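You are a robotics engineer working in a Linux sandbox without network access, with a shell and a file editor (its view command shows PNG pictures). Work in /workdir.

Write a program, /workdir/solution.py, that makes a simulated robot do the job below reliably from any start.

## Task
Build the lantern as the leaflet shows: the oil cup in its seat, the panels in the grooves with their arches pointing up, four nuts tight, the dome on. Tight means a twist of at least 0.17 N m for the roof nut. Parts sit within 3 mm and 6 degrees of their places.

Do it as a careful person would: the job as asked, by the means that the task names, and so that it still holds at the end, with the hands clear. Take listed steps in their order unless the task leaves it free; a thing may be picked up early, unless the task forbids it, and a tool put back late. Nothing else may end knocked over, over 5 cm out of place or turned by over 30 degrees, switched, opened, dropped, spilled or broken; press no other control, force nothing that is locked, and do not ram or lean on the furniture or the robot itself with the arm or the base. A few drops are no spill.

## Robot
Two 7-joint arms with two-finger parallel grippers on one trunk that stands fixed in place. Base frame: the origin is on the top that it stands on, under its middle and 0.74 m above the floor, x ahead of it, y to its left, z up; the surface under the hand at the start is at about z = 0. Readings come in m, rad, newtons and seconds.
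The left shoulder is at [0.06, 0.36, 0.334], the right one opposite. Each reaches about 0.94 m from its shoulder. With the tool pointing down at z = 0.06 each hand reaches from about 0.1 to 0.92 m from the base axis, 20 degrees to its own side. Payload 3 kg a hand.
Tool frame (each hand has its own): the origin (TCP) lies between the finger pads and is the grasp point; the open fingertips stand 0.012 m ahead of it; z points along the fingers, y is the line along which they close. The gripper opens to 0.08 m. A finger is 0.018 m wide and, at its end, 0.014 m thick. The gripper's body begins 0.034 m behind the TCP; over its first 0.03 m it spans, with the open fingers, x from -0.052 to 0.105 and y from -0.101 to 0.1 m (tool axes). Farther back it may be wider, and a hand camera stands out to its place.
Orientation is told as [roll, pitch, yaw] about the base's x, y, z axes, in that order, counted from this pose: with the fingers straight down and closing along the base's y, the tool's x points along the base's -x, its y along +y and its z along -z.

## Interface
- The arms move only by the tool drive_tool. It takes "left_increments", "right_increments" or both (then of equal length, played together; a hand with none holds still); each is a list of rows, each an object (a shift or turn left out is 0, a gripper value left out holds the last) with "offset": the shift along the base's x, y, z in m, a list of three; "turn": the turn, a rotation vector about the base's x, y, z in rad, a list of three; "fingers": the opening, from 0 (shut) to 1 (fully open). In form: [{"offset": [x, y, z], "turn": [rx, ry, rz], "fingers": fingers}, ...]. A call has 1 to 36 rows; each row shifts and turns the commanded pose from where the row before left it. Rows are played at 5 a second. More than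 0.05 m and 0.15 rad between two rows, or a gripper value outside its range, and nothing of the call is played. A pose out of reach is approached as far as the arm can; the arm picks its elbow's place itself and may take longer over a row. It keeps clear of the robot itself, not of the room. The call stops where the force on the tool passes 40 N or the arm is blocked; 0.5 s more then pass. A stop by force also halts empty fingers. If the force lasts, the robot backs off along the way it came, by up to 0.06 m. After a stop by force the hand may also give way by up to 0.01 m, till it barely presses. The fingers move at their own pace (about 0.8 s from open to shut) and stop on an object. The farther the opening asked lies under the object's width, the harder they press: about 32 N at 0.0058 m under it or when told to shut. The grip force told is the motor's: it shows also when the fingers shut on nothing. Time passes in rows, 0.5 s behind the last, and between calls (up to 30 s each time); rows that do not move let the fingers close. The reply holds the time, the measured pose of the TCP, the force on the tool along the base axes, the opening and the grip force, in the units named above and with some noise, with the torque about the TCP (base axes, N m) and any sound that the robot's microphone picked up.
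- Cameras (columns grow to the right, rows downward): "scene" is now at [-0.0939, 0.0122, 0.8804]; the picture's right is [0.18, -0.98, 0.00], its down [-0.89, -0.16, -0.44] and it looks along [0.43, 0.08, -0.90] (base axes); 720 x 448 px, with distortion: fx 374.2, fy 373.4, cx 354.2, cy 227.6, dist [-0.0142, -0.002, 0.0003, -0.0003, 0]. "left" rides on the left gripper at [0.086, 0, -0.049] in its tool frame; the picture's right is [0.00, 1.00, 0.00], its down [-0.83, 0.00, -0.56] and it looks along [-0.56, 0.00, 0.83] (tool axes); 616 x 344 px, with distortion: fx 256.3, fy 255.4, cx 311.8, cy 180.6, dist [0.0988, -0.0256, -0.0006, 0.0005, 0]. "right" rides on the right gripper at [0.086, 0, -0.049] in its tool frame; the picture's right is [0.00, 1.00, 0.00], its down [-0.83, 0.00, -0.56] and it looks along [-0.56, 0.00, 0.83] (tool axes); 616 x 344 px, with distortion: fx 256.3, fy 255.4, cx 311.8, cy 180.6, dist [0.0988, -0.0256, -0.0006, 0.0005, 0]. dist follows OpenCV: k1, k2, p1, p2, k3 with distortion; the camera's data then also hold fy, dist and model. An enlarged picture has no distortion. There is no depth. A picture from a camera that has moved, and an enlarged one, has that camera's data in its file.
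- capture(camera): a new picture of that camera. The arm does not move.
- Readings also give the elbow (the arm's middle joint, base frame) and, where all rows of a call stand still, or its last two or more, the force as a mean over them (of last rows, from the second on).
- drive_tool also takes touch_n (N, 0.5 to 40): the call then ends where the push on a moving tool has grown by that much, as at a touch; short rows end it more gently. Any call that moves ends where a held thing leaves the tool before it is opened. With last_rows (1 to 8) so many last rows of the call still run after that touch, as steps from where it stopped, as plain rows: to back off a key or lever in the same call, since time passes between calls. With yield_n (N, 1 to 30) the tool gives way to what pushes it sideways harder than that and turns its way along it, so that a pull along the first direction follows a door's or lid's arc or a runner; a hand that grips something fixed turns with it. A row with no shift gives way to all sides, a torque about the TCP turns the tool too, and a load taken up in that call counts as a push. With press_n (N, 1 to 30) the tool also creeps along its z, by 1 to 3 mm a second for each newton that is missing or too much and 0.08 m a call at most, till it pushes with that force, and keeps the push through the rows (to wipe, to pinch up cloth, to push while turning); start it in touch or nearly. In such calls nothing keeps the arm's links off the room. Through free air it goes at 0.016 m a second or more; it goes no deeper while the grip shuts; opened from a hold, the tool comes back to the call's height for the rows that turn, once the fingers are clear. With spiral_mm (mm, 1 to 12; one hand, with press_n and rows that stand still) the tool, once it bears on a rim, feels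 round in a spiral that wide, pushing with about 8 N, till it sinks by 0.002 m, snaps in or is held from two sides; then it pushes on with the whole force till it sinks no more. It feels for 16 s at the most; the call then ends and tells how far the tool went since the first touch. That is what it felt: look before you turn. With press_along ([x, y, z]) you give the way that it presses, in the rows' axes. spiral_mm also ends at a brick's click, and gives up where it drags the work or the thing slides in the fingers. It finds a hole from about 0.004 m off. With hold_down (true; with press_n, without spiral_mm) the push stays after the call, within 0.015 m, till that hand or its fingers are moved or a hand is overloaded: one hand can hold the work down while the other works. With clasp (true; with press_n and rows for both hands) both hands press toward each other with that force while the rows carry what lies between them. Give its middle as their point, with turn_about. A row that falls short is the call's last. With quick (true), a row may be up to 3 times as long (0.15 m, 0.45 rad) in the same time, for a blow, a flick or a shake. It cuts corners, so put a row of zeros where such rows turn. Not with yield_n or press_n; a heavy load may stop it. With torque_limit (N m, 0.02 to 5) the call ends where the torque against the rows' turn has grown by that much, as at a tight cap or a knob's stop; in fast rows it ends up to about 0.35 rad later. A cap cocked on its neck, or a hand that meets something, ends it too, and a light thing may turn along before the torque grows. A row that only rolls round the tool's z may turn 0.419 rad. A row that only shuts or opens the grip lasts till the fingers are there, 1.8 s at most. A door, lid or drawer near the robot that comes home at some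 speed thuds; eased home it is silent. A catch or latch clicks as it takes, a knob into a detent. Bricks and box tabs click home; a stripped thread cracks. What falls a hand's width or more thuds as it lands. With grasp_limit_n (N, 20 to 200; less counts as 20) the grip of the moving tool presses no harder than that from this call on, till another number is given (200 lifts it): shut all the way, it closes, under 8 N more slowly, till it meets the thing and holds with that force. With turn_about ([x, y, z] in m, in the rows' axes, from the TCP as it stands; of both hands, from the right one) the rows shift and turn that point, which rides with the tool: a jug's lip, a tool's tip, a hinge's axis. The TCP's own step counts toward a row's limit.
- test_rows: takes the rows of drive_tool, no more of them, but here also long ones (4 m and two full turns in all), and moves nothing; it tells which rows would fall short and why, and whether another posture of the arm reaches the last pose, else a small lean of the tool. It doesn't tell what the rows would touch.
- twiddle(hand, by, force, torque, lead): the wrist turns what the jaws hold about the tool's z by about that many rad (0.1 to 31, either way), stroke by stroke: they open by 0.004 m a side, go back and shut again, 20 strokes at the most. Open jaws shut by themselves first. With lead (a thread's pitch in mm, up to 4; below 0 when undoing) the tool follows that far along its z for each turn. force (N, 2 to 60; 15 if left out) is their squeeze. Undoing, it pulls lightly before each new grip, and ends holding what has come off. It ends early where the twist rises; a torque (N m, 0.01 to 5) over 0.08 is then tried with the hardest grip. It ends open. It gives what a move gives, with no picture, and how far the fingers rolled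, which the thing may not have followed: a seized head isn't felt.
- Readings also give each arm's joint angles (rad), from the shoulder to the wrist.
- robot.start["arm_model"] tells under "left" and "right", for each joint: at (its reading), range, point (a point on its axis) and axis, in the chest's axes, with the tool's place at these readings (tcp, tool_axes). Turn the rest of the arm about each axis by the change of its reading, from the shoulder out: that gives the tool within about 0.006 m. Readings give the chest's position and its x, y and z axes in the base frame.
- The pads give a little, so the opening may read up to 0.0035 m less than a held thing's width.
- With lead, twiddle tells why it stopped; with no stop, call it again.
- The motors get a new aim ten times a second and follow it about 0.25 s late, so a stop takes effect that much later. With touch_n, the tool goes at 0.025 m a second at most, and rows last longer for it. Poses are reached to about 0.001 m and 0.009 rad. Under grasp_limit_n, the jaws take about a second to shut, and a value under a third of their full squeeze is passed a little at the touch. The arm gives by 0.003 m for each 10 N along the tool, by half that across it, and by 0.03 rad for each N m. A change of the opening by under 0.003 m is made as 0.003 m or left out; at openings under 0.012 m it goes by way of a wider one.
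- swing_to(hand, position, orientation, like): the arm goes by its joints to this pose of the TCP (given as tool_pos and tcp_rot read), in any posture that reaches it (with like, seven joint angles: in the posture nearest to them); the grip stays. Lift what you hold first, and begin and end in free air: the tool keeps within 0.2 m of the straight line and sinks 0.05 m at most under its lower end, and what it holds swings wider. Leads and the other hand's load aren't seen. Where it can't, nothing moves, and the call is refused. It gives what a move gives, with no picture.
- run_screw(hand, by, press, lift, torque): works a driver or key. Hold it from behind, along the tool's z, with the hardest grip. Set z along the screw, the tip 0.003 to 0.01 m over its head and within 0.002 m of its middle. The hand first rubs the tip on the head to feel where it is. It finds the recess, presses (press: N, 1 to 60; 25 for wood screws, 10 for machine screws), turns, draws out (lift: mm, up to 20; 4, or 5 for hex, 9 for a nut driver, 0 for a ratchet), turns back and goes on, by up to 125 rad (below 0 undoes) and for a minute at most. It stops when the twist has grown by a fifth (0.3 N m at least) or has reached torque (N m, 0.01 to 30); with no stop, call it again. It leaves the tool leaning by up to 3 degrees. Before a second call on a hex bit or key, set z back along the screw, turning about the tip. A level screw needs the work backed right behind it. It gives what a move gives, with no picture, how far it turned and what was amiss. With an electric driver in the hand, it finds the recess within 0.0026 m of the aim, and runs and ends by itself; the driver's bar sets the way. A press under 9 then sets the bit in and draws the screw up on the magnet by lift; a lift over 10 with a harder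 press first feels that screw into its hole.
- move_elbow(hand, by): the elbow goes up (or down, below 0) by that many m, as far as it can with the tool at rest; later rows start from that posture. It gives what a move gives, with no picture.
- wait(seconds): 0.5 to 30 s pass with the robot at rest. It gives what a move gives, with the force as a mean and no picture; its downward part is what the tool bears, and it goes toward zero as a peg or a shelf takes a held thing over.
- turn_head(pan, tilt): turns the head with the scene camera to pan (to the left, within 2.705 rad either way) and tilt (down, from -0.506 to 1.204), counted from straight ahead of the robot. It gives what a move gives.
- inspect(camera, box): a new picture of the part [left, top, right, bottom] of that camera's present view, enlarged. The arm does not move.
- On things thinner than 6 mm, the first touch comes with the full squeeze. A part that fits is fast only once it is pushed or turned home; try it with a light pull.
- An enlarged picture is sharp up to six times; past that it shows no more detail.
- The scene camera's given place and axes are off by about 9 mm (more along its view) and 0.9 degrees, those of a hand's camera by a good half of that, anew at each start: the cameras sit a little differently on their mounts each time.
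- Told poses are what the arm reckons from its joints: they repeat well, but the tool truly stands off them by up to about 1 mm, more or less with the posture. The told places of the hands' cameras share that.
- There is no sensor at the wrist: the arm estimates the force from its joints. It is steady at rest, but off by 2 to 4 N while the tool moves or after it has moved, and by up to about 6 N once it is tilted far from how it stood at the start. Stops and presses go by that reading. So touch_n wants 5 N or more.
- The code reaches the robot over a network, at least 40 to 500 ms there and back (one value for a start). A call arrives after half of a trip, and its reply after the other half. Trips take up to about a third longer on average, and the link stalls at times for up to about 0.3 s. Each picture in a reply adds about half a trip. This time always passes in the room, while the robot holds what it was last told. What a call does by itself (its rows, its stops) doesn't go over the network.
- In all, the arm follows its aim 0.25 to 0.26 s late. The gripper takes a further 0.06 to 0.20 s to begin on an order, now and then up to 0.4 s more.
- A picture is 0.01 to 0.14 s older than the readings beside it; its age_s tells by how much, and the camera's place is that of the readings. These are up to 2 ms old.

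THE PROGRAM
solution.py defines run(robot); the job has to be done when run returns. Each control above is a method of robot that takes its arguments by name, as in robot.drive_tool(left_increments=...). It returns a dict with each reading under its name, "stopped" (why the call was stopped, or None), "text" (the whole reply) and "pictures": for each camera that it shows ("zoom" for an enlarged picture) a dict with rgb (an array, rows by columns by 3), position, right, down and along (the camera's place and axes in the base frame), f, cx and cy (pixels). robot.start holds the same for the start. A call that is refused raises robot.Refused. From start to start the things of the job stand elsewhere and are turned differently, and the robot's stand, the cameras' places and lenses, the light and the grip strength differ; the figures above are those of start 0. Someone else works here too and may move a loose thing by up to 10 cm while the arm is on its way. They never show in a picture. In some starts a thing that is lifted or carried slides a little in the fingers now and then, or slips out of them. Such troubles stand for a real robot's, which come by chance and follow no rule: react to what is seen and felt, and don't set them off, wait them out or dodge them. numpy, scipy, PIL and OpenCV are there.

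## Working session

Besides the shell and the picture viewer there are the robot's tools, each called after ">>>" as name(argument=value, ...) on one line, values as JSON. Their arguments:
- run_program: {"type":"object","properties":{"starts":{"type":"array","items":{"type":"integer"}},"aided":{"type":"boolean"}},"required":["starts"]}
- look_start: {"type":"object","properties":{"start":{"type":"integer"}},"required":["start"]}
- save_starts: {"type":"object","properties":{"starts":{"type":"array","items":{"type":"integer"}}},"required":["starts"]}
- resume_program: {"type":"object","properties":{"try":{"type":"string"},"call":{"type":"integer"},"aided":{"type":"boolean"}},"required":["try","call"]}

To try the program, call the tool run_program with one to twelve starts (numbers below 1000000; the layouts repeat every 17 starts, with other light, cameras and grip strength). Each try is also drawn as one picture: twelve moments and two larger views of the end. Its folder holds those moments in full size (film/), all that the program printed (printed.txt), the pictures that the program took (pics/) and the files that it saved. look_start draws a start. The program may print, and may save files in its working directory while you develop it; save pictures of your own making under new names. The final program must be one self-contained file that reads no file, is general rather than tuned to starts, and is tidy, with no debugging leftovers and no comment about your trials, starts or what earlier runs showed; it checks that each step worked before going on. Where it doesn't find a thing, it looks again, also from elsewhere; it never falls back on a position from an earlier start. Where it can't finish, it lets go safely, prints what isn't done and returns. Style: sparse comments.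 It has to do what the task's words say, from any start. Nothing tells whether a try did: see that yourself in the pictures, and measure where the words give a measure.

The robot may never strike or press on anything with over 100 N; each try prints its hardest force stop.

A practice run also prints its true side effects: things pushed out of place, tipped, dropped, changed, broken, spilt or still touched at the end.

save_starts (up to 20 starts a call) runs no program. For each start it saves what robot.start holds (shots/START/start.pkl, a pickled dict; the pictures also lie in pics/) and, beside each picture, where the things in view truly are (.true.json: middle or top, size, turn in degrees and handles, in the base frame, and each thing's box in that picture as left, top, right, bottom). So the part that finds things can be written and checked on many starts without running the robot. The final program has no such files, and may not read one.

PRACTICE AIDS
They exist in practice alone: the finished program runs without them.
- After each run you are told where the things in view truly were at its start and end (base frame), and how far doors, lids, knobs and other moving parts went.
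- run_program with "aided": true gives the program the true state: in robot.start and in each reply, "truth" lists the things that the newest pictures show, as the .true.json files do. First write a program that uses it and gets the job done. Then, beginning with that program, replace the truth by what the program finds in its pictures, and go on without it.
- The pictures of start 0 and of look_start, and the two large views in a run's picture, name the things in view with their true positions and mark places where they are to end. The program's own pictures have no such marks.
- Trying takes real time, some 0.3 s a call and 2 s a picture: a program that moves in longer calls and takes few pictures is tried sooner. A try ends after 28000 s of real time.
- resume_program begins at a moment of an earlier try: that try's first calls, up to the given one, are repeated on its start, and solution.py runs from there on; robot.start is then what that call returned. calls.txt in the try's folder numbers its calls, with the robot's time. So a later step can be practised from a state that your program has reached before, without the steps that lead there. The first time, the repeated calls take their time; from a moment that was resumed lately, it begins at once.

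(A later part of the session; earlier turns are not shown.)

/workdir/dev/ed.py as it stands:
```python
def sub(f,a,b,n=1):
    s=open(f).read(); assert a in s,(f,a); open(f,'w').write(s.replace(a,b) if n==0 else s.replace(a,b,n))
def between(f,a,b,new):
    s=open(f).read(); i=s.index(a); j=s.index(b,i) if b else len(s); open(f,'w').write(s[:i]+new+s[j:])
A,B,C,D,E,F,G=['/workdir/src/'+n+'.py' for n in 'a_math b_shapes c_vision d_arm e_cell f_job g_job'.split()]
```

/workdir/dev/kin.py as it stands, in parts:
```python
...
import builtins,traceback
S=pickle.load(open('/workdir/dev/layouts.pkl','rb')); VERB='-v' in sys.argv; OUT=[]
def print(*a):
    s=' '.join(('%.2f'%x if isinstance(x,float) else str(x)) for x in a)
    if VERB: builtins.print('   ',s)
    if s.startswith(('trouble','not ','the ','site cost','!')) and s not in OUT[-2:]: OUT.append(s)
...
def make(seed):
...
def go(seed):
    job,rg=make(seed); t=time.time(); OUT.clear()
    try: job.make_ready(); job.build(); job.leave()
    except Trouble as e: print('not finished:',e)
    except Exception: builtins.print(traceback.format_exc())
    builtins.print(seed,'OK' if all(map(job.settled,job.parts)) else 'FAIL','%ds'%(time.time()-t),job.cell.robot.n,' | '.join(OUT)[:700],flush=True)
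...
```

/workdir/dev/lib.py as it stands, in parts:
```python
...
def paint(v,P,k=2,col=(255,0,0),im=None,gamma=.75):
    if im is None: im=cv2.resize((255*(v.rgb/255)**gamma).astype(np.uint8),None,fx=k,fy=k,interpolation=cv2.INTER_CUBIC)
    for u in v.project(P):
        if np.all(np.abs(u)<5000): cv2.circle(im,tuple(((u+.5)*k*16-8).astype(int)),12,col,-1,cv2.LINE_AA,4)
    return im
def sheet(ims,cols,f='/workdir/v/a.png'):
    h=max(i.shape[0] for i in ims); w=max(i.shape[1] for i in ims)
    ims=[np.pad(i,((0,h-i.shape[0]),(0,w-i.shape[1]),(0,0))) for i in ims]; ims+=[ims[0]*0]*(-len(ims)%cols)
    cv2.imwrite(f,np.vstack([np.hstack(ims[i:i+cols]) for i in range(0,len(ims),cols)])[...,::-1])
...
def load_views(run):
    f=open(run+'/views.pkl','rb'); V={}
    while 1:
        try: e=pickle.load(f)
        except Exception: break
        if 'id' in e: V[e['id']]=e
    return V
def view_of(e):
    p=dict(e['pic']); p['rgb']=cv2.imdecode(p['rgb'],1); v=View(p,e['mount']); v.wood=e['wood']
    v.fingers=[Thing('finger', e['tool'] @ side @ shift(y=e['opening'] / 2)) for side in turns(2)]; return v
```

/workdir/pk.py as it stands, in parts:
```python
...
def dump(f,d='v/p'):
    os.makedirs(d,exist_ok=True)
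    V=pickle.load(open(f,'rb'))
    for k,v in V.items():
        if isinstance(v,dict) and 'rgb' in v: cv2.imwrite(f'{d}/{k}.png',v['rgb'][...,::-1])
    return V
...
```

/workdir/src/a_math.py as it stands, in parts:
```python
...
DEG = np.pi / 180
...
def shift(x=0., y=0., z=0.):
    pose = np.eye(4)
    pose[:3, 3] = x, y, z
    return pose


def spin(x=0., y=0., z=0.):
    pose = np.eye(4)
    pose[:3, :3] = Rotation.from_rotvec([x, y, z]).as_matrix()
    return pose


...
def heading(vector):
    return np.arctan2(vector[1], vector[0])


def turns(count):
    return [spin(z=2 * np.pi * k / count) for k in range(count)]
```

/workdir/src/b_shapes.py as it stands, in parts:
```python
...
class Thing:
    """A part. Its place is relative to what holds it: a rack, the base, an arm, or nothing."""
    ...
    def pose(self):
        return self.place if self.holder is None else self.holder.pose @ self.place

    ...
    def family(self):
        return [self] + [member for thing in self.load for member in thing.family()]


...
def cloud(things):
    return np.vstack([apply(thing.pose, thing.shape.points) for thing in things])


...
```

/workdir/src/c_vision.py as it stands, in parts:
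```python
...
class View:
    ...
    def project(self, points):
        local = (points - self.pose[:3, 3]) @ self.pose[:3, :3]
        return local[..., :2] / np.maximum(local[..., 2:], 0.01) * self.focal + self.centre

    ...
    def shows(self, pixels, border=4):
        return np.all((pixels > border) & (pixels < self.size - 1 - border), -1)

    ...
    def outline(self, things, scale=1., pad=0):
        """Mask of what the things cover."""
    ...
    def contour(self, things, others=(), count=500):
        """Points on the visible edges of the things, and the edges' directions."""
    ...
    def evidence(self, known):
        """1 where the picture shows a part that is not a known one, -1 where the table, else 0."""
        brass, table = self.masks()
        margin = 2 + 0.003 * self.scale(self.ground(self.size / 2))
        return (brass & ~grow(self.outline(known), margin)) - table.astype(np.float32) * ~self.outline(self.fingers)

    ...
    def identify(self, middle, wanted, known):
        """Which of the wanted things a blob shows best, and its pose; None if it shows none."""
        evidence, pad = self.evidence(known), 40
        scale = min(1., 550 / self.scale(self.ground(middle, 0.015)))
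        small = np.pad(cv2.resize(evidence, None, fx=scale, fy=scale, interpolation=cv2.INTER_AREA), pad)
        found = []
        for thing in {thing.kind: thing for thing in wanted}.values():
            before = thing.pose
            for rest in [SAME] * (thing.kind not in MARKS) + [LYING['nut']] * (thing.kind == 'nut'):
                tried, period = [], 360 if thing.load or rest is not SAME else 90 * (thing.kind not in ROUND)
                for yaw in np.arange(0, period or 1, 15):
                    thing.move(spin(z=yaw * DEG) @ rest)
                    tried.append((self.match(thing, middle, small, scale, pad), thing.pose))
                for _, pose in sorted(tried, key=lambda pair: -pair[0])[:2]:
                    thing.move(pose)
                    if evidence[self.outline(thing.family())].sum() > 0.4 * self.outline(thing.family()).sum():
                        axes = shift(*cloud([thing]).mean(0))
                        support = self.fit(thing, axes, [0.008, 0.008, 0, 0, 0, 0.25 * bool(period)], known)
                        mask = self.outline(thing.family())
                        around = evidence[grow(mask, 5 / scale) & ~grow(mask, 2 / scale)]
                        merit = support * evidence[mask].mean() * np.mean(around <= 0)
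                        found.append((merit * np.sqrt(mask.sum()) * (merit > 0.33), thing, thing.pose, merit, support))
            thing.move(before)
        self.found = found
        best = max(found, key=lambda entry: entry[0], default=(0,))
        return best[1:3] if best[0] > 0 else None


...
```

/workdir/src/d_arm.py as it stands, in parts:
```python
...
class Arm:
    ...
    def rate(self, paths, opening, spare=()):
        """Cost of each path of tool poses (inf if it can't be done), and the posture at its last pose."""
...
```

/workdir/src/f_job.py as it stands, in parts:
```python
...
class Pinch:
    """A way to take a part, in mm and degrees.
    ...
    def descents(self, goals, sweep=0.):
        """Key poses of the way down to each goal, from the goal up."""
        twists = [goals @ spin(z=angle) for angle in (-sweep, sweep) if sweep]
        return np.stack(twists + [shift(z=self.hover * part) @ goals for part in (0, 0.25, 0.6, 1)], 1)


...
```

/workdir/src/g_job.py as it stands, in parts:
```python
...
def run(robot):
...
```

View /workdir/v/a.png

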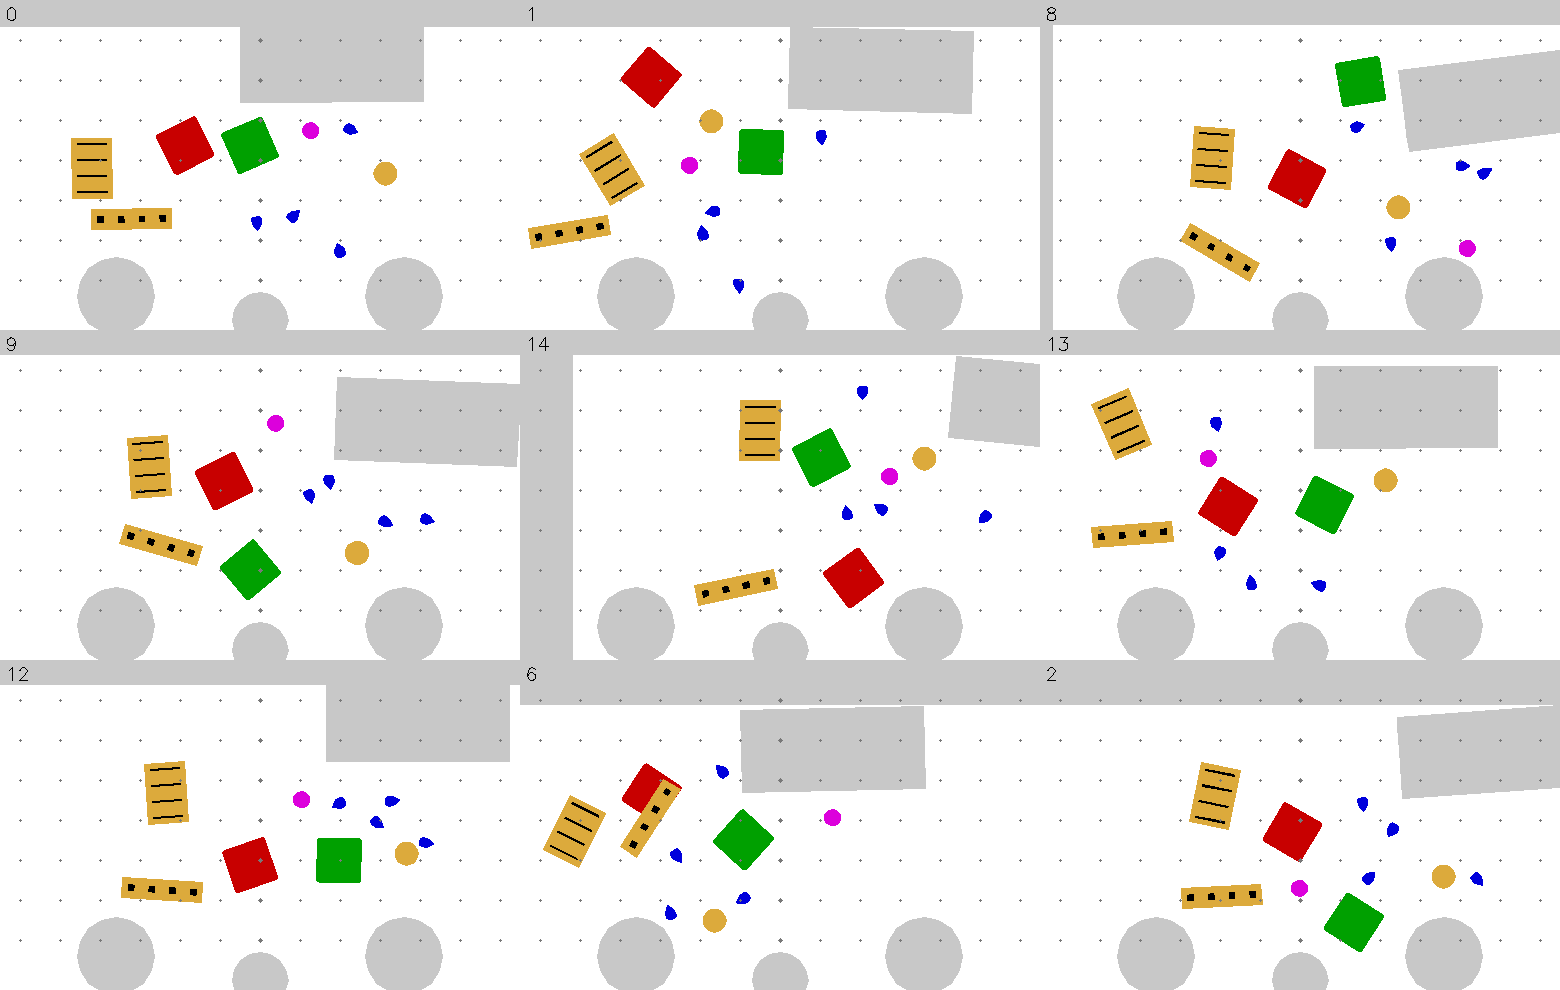

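```bash
cd /workdir; head -24 runs/025_start6/log.txt | cut -c1-190; grep -h -B2 -A12 "not where it was" runs/025_start7/log.txt runs/025_start3/log.txt | cut -c1-170 | head -50; python3 - <<'EOF'
import json
for t in json.load(open('/workdir/shots/6/pics/000_scene.true.json'))['things']: print(t['name'],t['centre'],t['yaw'],end=' | ')
EOF
```

```text
[5 6s] calibrate [ -3.53  -2.6   -6.25  -6.03  -6.06 -13.11] cpu 0.2
[7 8s] calibrate [ 7.65 -5.28  1.02  0.61  2.1   8.48] cpu 0.2
[9 8s]   identify v9 panel rack 0.69 panel rack 0.68 base 0.36 base 0.36 at [ 0.37  0.51 -0.  ] 
[9 8s]   identify v9 
[10 8s]   identify v10 roof 0.61 roof 0.61 base 0.28 base 0.26 at [0.35 0.09 0.  ] err [-0.6 -0.5  0. ] -0.5 tilt 0.0/0
[10 8s]   identify v10 post rack 0.69 post rack 0.67 nut 0.75 nut 0.74 at [0.4  0.32 0.  ] 
[10 8s]   identify v10 nut 0.75 nut 0.75 nut 0.46 nut 0.45 at [0.32 0.27 0.01] err [-0.7  0.   0.3] 0.0 tilt 93.0/93
[11 8s]   identify v11 base 0.42 cup 0.07 nut 0.13 nut 0.05 at [0.47 0.32 0.  ] err [-0.5 -0.1  0. ] -0.1 tilt 0.0/0
[12 8s]   identify v12 cup 0.81 nut 0.19 nut 0.18 nut 0.13 at [ 0.41 -0.13 -0.  ] err [-1.4 -0.2 -0. ] 0.0 tilt 0.0/0
[14 8s]   identify v14 nut 0.66 nut 0.66 nut 0.33 nut 0.21 at [0.51 0.14 0.01] err [-1.2 -0.2  0.3] 0.0 tilt 93.0/93
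[18 21s]   identify v18 dome 0.66 nut 0.39 nut 0.07 nut 0.04 at [0.15 0.16 0.  ] err [1.  2.5 0. ] 0.0 tilt 0.0/0
[19 21s]   identify v19 nut 0.59 nut 0.58 nut 0.46 nut 0.45 at [0.15 0.27 0.01] err [1.3 2.  0.3] 0.0 tilt 93.0/93
[20 21s]   identify v20 nut 0.61 nut 0.60 nut 0.47 nut 0.47 at [0.21 0.08 0.01] err [1.5 3.2 0.3] 0.0 tilt 93.0/93
[22 27s] map_room (np.float64(0.695), np.float64(0.965), np.float64(-0.43), [(array([0.47, 0.09]), 1)]) cpu 0.0
[22 27s] choose ('post', 0.87, 'left', array([ 0.18, -0.24,  0.01,  2.62,  0.  ,  0.76, -0.39]), 'tilt 0') cpu 1.4
[22 27s] choose ('post', 1.01, 'right', array([ 1.06,  0.82,  0.02,  1.1 , -0.02,  1.23, -1.49]), 'tilt 0') cpu 1.3
[22 27s] choose ('post', 1.2, 'right', array([ 1.01,  0.86,  0.22,  1.04, -0.17,  1.26, -1.36]), 'tilt 0') cpu 1.1
[22 27s] choose ('post', 2.18, 'left', array([ 0.25, -0.52, -0.18,  2.81, -0.27,  1.17, -0.32]), 'tilt 20') cpu 1.1
[22 27s] choose ('panel', 1.74, 'left', array([-0.84, -0.46,  0.2 ,  2.8 ,  0.21,  1.  , -2.84]), 'tilt 12') cpu 0.7
[22 27s] choose ('panel', 1.62, 'left', array([-0.69, -0.39,  0.14,  2.75,  0.2 ,  0.97,  0.41]), 'tilt 12') cpu 0.7
[22 27s] choose ('panel', 1.42, 'left', array([-0.55, -0.31,  0.09,  2.68,  0.19,  0.95,  0.51]), 'tilt 12') cpu 0.7
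[22 27s] choose ('panel', 1.07, 'left', array([-0.44, -0.24,  0.06,  2.61,  0.19,  0.94, -2.55]), 'tilt 12') cpu 0.6
[22 27s] ## site cost 2.1839228937464696
[22 27s] prepare roof
[149 229s]   fit v149 cup 0.71 mv [0.2 3.3 0. ] [0. 0. 0.] err [ 0.7  1.1 -0. ] 0.0 tilt 0.0/0
[151 231s]   fit v151 cup 0.04 mv [3.3 0.4 0. ] [0. 0. 0.] err [-14.  -62.5  -0. ] 0.0 tilt 0.0/0
[152 231s] ## trouble: the cup is not where it was
[152 231s] recover
[168 262s]   identify v168 cup 0.73 at [ 0.49 -0.31 -0.  ] err [-1.9  7.8 -0. ] 0.0 tilt 0.0/0
[168 262s] choose ('cup', 1.25, 'left', array([ 1.11,  0.94, -0.11,  1.29, -0.26,  0.68,  0.98]), 'tilt 20') cpu 1.5
[168 262s] fetch cup left  
[173 271s]   fit v173 cup 0.64 mv [ 0.  -6.9  0. ] [0. 0. 0.] err [-1.9  1.  -0. ] 0.0 tilt 0.0/0
[175 273s]   fit v175 cup 0.43 mv [-0.8  0.1  0. ] [0. 0. 0.] err [-2.6  1.1 -0. ] 0.0 tilt 0.0/0
[182 286s] insert left cup 
[183 286s]   fit v183 cup* 0.55 mv [ 2.1 -0.3 -0.7] [-0. -0.  0.] err [ 3.6  0.3 -0.6] 0.0 tilt 0.1/1
[183 286s]   fit v183 cup* 0.65 mv [-0.4 -1.1  1.7] [ 0.4 -1.7  0. ] err [ 0.7 -0.7 -2.2] 0.0 tilt 1.7/1
[183 286s]   fit v183 cup* 0.30 mv [-6.  -1.6 -1.7] [-2.2  8.5 -0. ] err [ -2.6  -0.5 -13.7] 0.0 tilt 8.9/1
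[183 286s]   fit v183 base 0.63 mv [ 6.1 -0.2  0. ] [ 0.   0.  -0.4] err [ 1.6 -0.1  0. ] -0.3 tilt 0.0/0
[185 288s]   fit v185 cup* 0.50 mv [ 0.6  0.9 -0.3] [ 0.  0. -0.] err [ 1.1 -0.4 -1.8] 0.0 tilt 0.2/2
--
[124 184s]   fit v124 nut 0.20 mv [-4.2  3.5  0. ] [-0.   0.   1.9] err [16.5 15.2  1.3] 0.0 tilt 93.0/123
[126 184s]   identify v126 nut 0.50 nut 0.49 nut 0.23 nut 0.07 at [ 0.39 -0.23  0.01] err [-1.8 -1.9  0.3] 0.0 tilt 93.0/93
[126 184s] ## trouble: the nut is not where it was
[126 184s] recover
[132 193s]   identify v132 nut 0.61 nut 0.61 nut 0.46 nut 0.46 at [ 0.35 -0.25  0.02] err [-3.4 -1.8 -0.7] 0.0 tilt 124.0/123
[132 193s] prepare nut
[132 193s] stand_up nut
[132 193s] choose ('nut', inf) cpu 0.0
[132 193s] make_room nut
[132 193s] choose ('nut', 1.58, 'left', array([1.  , 0.8 , 0.05, 1.47, 0.08, 1.11, 0.4 ]), 'tilt 15') cpu 1.6
[132 193s] fetch nut left  
[135 203s]   fit v135 nut 0.51 mv [0.2 1.9 0. ] [-0.  -0.  -0.1] err [-1.6  0.   0.3] 0.0 tilt 93.0/93
[137 204s]   fit v137 nut 0.50 mv [-0.6  0.8  0. ] [ 0.   0.  -0.2] err [-2.1  0.8  0.3] 0.0 tilt 93.0/93
[142 212s] STOP drive_tool stopped in row 2 (left hand): the held thing left the tool; the commanded pose is now the measured one
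[142 212s] ## trouble: stopped in row 2 (left hand): the held thing left the tool; the commanded pose is now the measured one
lantern base [0.467, 0.321, 0.009] 147.0 | oil cup [0.407, -0.131, 0.013] 87.0 | lantern roof [0.351, 0.092, 0.009] -42.0 | pierced panel [0.317, 0.542, 0.052] -117.0 | pierced panel [0.353, 0.524, 0.052] -117.0 | pierced panel [0.388, 0.506, 0.052] -117.0 | grooved post [0.233, 0.533, 0.064] -78.0 | pierced panel [0.424, 0.488, 0.052] -117.0 | lantern dome [0.147, 0.161, 0.039] -93.0 | roof nut [0.31, 0.256, 0.012] -145.0 | roof nut [0.524, 0.147, 0.012] 39.0 | roof nut [0.168, 0.273, 0.012] 17.0 | roof nut [0.201, 0.09, 0.012] 125.0 | lantern leaflet [0.573, -0.124, 0.133] -88.0 | panel rack [0.369, 0.516, 0.011] -117.0 | 
```

```bash
cd /workdir; cat > /tmp/t.py <<'EOF'
exec(open('/workdir/dev/lib.py').read())
V=load_views('runs/025_start6'); print(list(V)[:16])
ims=[]
for k in (8,10,11,16):
    e=V[k]; v=view_of(e); th=[Thing(kk,p) for kk,p,h in V[17]['state'] if kk in('post rack','base')]
    ims.append(paint(v,np.vstack([v.contour(t.family())[0] for t in th]),k=1.3))
    print(k,e['arm'],[(t['name'],t['centre']) for t in e['truth'] if 'post' in t['name']])
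sheet(ims,2)
EOF
python3 /tmp/t.py
```

```text
[5, 7, 8, 9, 10, 11, 12, 13, 14, 15, 17, 18, 19, 20, 22, 26]
8 left [('grooved post', [0.233, 0.533, 0.064])]
10 left [('grooved post', [0.233, 0.533, 0.064])]
11 left [('grooved post', [0.233, 0.533, 0.064])]Traceback (most recent call last):
  File "/tmp/t.py", line 5, in <module>
    e=V[k]; v=view_of(e); th=[Thing(kk,p) for kk,p,h in V[17]['state'] if kk in('post rack','base')]
      ~^^^
KeyError: 16
```

View /workdir/v/a.png

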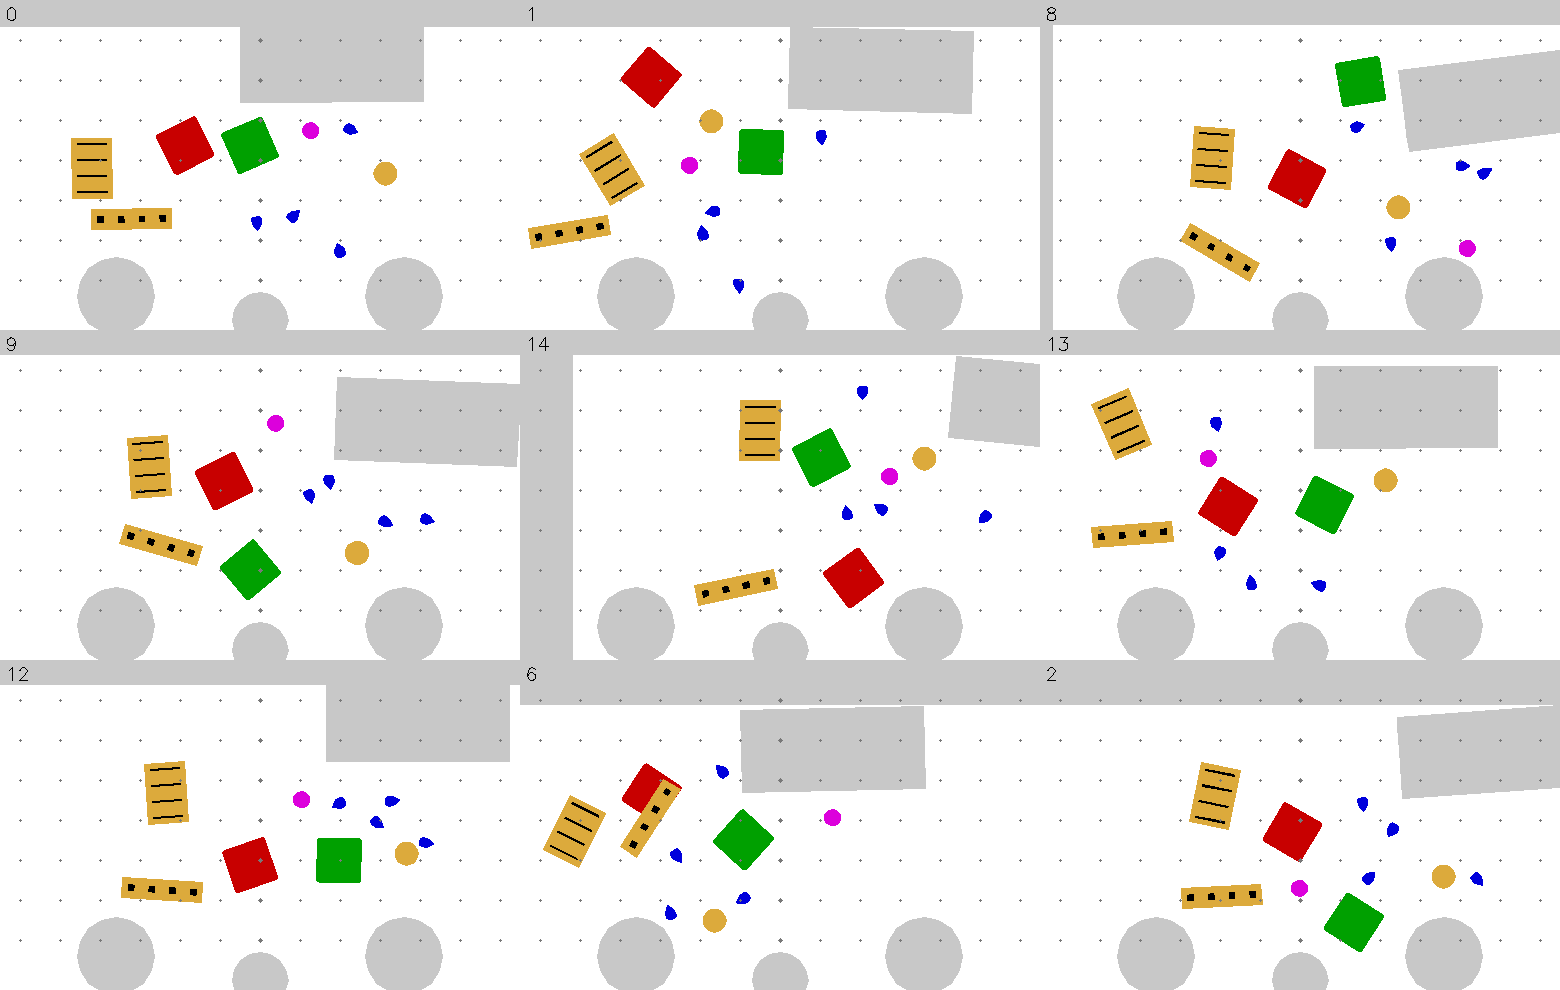

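```bash
cd /workdir; sed -i 's/(8,10,11,16)/(8,10,11,17)/' /tmp/t.py; python3 /tmp/t.py | tail -1
```

```text
17 left [('grooved post', [0.233, 0.533, 0.064])]
```

View /workdir/v/a.png

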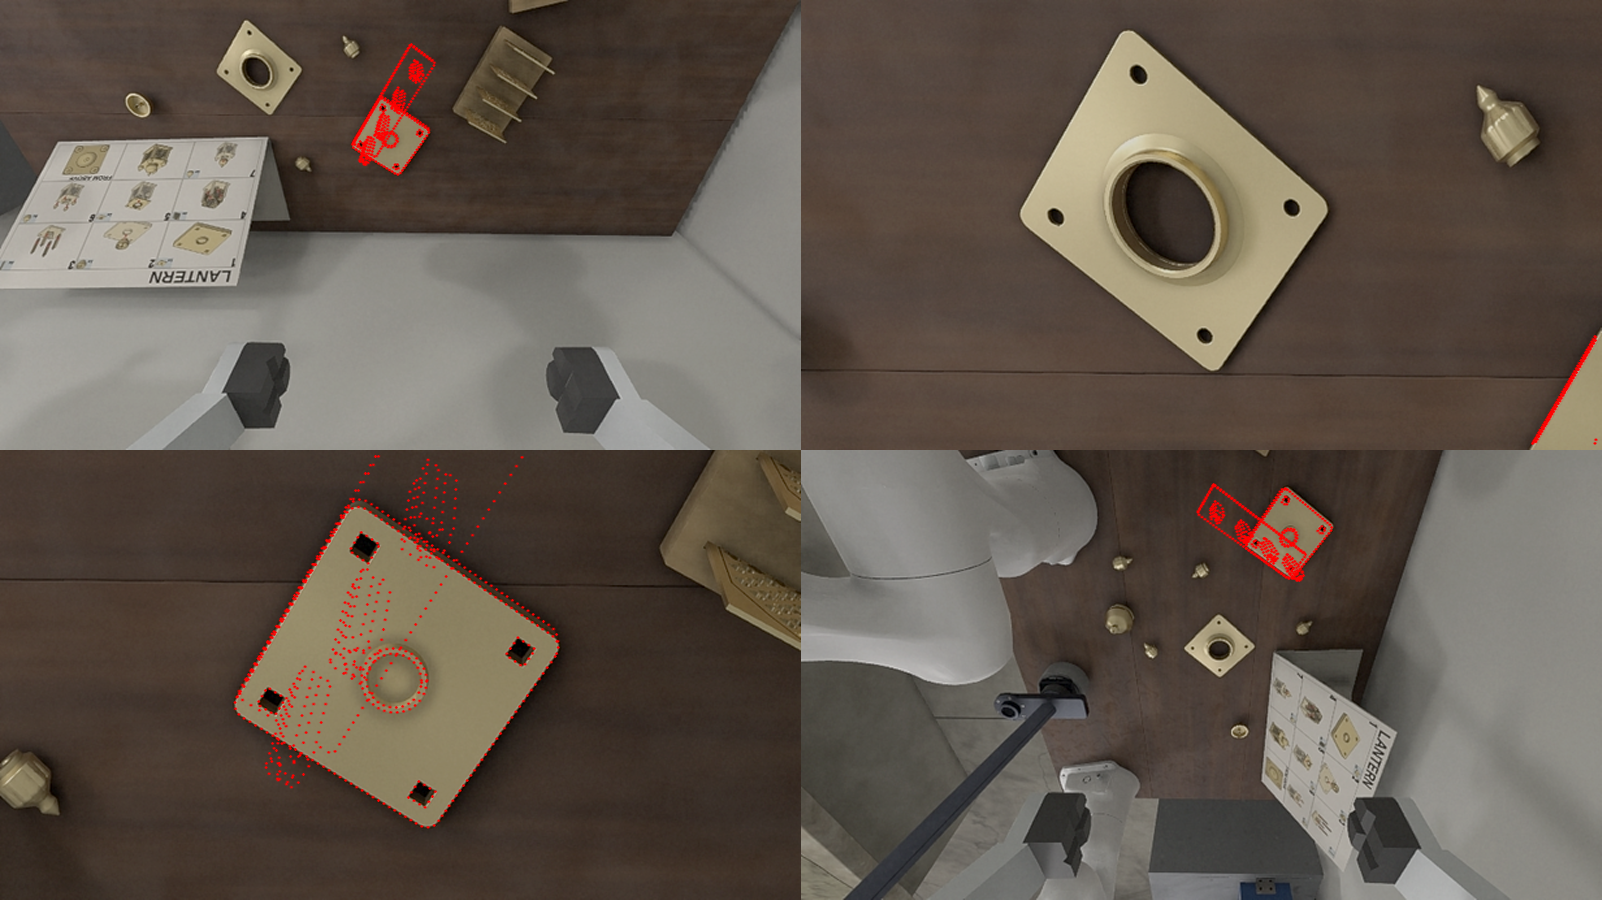

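```bash
cd /workdir; python3 - <<'EOF'
exec(open('/workdir/dev/ed.py').read())
sub(C,'''                    if evidence[self.outline(thing.family())].sum() > 0.4 * self.outline(thing.family()).sum():
''','''                    mask, whole = self.outline(thing.family()), self.shows(self.project(cloud(thing.family())), -15).all()
                    if whole and evidence[mask].sum() > 0.4 * mask.sum():
''')
exec(open('/workdir/dev/lib.py').read())
S=pickle.load(open('dev/layouts.pkl','rb')); S[6]['things'][1]=(None,(shift(.217,.609)@spin(z=-78*DEG)).tolist()); pickle.dump(S,open('dev/layouts.pkl','wb'))
EOF
cat > /tmp/prof.py <<'EOF'
import sys; sys.argv=['x','-v']
exec(open('/workdir/dev/kin.py').read())
import cProfile,pstats
cProfile.run('go(9)','/tmp/p'); pstats.Stats('/tmp/p').sort_stats('tottime').print_stats(8)
EOF
(python3 /tmp/prof.py | cut -c1-150 | grep -v '^$' > /tmp/o1 &  python3 dev/kin.py -v 1 | head -24 | cut -c1-150 > /tmp/o2; wait); cat /tmp/o1 /tmp/o2
```

```text
    site cost 1.06
    approach nut right 4.80 tilt 49 [ 0.33 -0.4   0.01]
    approach nut left 3.68 tilt 0 [ 0.33 -0.3   0.01]
    !moved nut [ 0.33 -0.3 ]
    approach nut left 5.00 tilt 49 [ 0.44 -0.17  0.01]
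    approach nut left 4.49 tilt 49 [ 0.4  -0.12  0.01]
    approach nut right 4.54 tilt 31 [0.63 0.05 0.01]
    approach cup right 0.14 tilt 0 [ 0.57 -0.04 -0.  ]
    cup left [-0.  0. -4.] [0. 0. 0.]
    approach post right 0.67 tilt 0 [0.28 0.32 0.01]
    post left [ 0.  0. -4.] [0. 0. 0.]
    approach post right 0.57 tilt 0 [0.27 0.27 0.01]
    post left [-0. -0. -4.] [0. 0. 0.]
    approach post right 0.52 tilt 0 [0.26 0.22 0.01]
    post left [-0. -0. -4.] [0. 0. 0.]
    approach post right 0.53 tilt 0 [0.24 0.17 0.01]
    post left [ 0. -0. -4.] [0. 0. 0.]
    approach panel right 0.47 tilt 0 [0.4  0.27 0.01]
    panel left [-0.  0. -4.] [0. 0. 0.]
    approach panel right 0.52 tilt 0 [0.44 0.28 0.01]
    panel left [ 0. -0. -4.] [0. 0. 0.]
    approach panel right 0.85 tilt 0 [0.48 0.28 0.01]
    panel left [-0. -0. -4.] [0. 0. 0.]
    approach panel left 0.63 tilt 0 [0.52 0.28 0.01]
    panel left [-0.  0. -4.] [0. 0. 0.]
    approach roof left 0.99 tilt 12 [0.2  0.02 0.  ]
    roof left [ 0.  0. -4.] [0. 0. 0.]
    approach nut left 0.70 tilt 0 [ 0.28 -0.08  0.  ]
    nut left [0. 0. 4.] [0. 0. 0.]
    twiddle twist
    approach nut left 0.87 tilt 0 [0.62 0.06 0.  ]
    nut left [ 0. -0.  4.] [0. 0. 0.]
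    twiddle twist
    approach nut right 0.96 tilt 0 [ 0.48 -0.08  0.  ]
    nut left [ 0. -0.  4.] [0. 0. 0.]
    twiddle twist
    approach nut left 1.43 tilt 0 [ 0.36 -0.12  0.  ]
    nut left [ 0. -0.  4.] [0. 0. 0.]
    twiddle twist
    approach dome left 0.12 tilt 0 [ 0.24 -0.24  0.  ]
    dome left [-0. -0. -4.] [0. 0. 0.]
9 OK 46s 419 site cost 1.06 | !moved nut [ 0.33 -0.3 ]
Sat Dec 26 03:04:42 2026    /tmp/p
         13131208 function calls (13035421 primitive calls) in 46.576 seconds
   Ordered by: internal time
   List reduced from 385 to 8 due to restriction <8>
   ncalls  tottime  percall  cumtime  percall filename:lineno(function)
   321714    8.676    0.000    8.676    0.000 {method 'reduce' of 'numpy.ufunc' objects}
    40501    5.116    0.000    6.023    0.000 /workdir/src/d_arm.py:54(links)
   151948    4.233    0.000   12.619    0.000 /workdir/src/b_shapes.py:164(box_gaps)
     2463    3.997    0.002   23.346    0.009 /workdir/src/d_arm.py:207(room)
   152292    2.653    0.000    2.653    0.000 /workdir/src/a_math.py:44(apply)
    28092    2.606    0.000    9.017    0.000 /workdir/src/d_arm.py:70(jacobian)
    28179    2.305    0.000    4.635    0.000 /workdir/src/a_math.py:52(gap)
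    site cost inf
    site [-0.25 -0.32 -0.  ] inf 0.04 2
    site [-0.23 -0.24 -0.  ] inf 0.33 2
    site [-0.17 -0.18 -0.  ] inf 0.16 2
    site [-0.31 -0.28 -0.  ] inf 0.40 3
    site [-0.09 -0.16 -0.  ] inf 0.04 1
    site [-0.27 -0.18 -0.  ] inf 0.47 4
    site [-0.13 -0.1  -0.  ] inf 0.21 2
    site [-0.29 -0.38 -0.  ] inf 0.07 2
    site [-0.05 -0.1  -0.  ] inf 0.04 1
    site [-0.21 -0.12 -0.  ] inf 0.43 2
    site [-0.35 -0.34 -0.  ] inf 0.31 3
    site [-0.25 -0.44 -0.  ] inf 0.04 3
    site [-0.39 -0.28 -0.  ] inf 0.49 4
    site [-0.05 -0.02 -0.  ] inf 0.04 0
    approach nut right 4.63 tilt 31 [0.1  0.1  0.01]
    !moved nut [0.1 0.1]
    approach nut right 3.86 tilt 31 [0.2  0.19 0.01]
    approach nut right 4.09 tilt 49 [ 0.47 -0.1   0.01]
    approach nut right 4.37 tilt 31 [0.27 0.15 0.01]
    approach nut left 4.63 tilt 49 [0.28 0.04 0.01]
    approach cup left 0.77 tilt 12 [ 0.39  0.23 -0.  ]
    cup left [ 0.  0. -4.] [0. 0. 0.]
    approach post left 1.71 tilt 24 [0.21 0.6  0.01]
```

```bash
cd /workdir; cat > /tmp/t.py <<'EOF'
import sys
exec(open('/workdir/dev/kin.py').read())
job,_=make(1); c=job.cell
for p in job.racks[0].load:
    builtins.print(p.pose[:3,3],heading(p.pose[:3,0])/DEG)
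    for pinch in [Pinch(91,14,28,135,(0,-12,12,-24,24,-36,36,-48,48,-56,56),turns(4)),Pinch(91,14,28,70,(0,-12,12,-24,24,-36,36,-48,48,-56,56),turns(4))]:
      for arm in c.arms:
        cs,ps=arm.rate(pinch.descents(p.pose@pinch.poses),pinch.opening,[p])
        builtins.print('  ',arm.name,pinch.hover,[( (0,-12,12,-24,24,-36,36,-48,48,-56,56)[k//4],k%4,round(float(x),1)) for k,x in enumerate(cs) if np.isfinite(x)])
EOF
python3 /tmp/t.py | cut -c1-260
```

```text
[0.21 0.6  0.01] -80.34811441064686
   left 0.135 [(-12, 0, 2.0), (-12, 3, 1.6), (12, 1, 1.7), (12, 2, 1.6), (-24, 0, 0.5), (24, 1, 0.9), (24, 2, 0.5), (-36, 0, 0.2), (-36, 3, 0.8), (36, 1, 0.5), (36, 2, 0.2), (-48, 0, 0.0), (-48, 3, 1.0), (48, 1, 0.3), (48, 2, 0.0), (-56, 0, 0.0), (-56, 3, 1.1)
   right 0.135 []
   left 0.07 [(-12, 0, 1.9), (12, 2, 1.7), (-24, 0, 0.5), (-24, 3, 0.9), (24, 1, 0.9), (24, 2, 0.5), (-36, 0, 0.1), (-36, 3, 0.8), (36, 1, 0.5), (36, 2, 0.1), (-48, 0, 0.0), (-48, 3, 0.7), (48, 1, 0.3), (48, 2, 0.0), (-56, 0, 0.0), (-56, 3, 0.5), (56, 1, 0.3),
   right 0.07 []
[0.22 0.55 0.01] -80.34811441064686
   left 0.135 [(-24, 0, 1.8), (24, 1, 1.5), (-36, 0, 1.2), (-36, 3, 0.8), (36, 1, 0.8), (-48, 3, 0.6), (48, 1, 0.4), (-56, 3, 0.6), (56, 1, 0.3)]
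   right 0.135 []
   left 0.07 [(-24, 0, 1.8), (-24, 3, 1.2), (24, 1, 1.2), (-36, 0, 1.2), (-36, 3, 0.8), (36, 1, 0.8), (-48, 3, 0.5), (48, 1, 0.4), (-56, 3, 0.4), (56, 1, 0.3)]
   right 0.07 []
[0.22 0.5  0.01] -80.34811441064686
   left 0.135 [(-36, 3, 1.0), (36, 1, 1.0), (-48, 3, 0.5), (48, 1, 0.6), (-56, 3, 0.4), (56, 1, 0.4)]
   right 0.135 []
   left 0.07 [(-36, 3, 1.0), (36, 1, 1.0), (-48, 3, 0.6), (48, 1, 0.6), (-56, 3, 0.4), (56, 1, 0.4)]
   right 0.07 []
[0.23 0.45 0.01] -80.34811441064686
   left 0.135 [(-36, 3, 1.1), (36, 1, 1.3), (-48, 3, 1.0), (48, 1, 0.9), (-56, 3, 0.9), (56, 1, 0.8)]
   right 0.135 []
   left 0.07 [(-36, 3, 1.1), (36, 1, 1.3), (-48, 3, 1.0), (48, 1, 0.9), (-56, 3, 0.9), (56, 1, 0.8)]
   right 0.07 []
```

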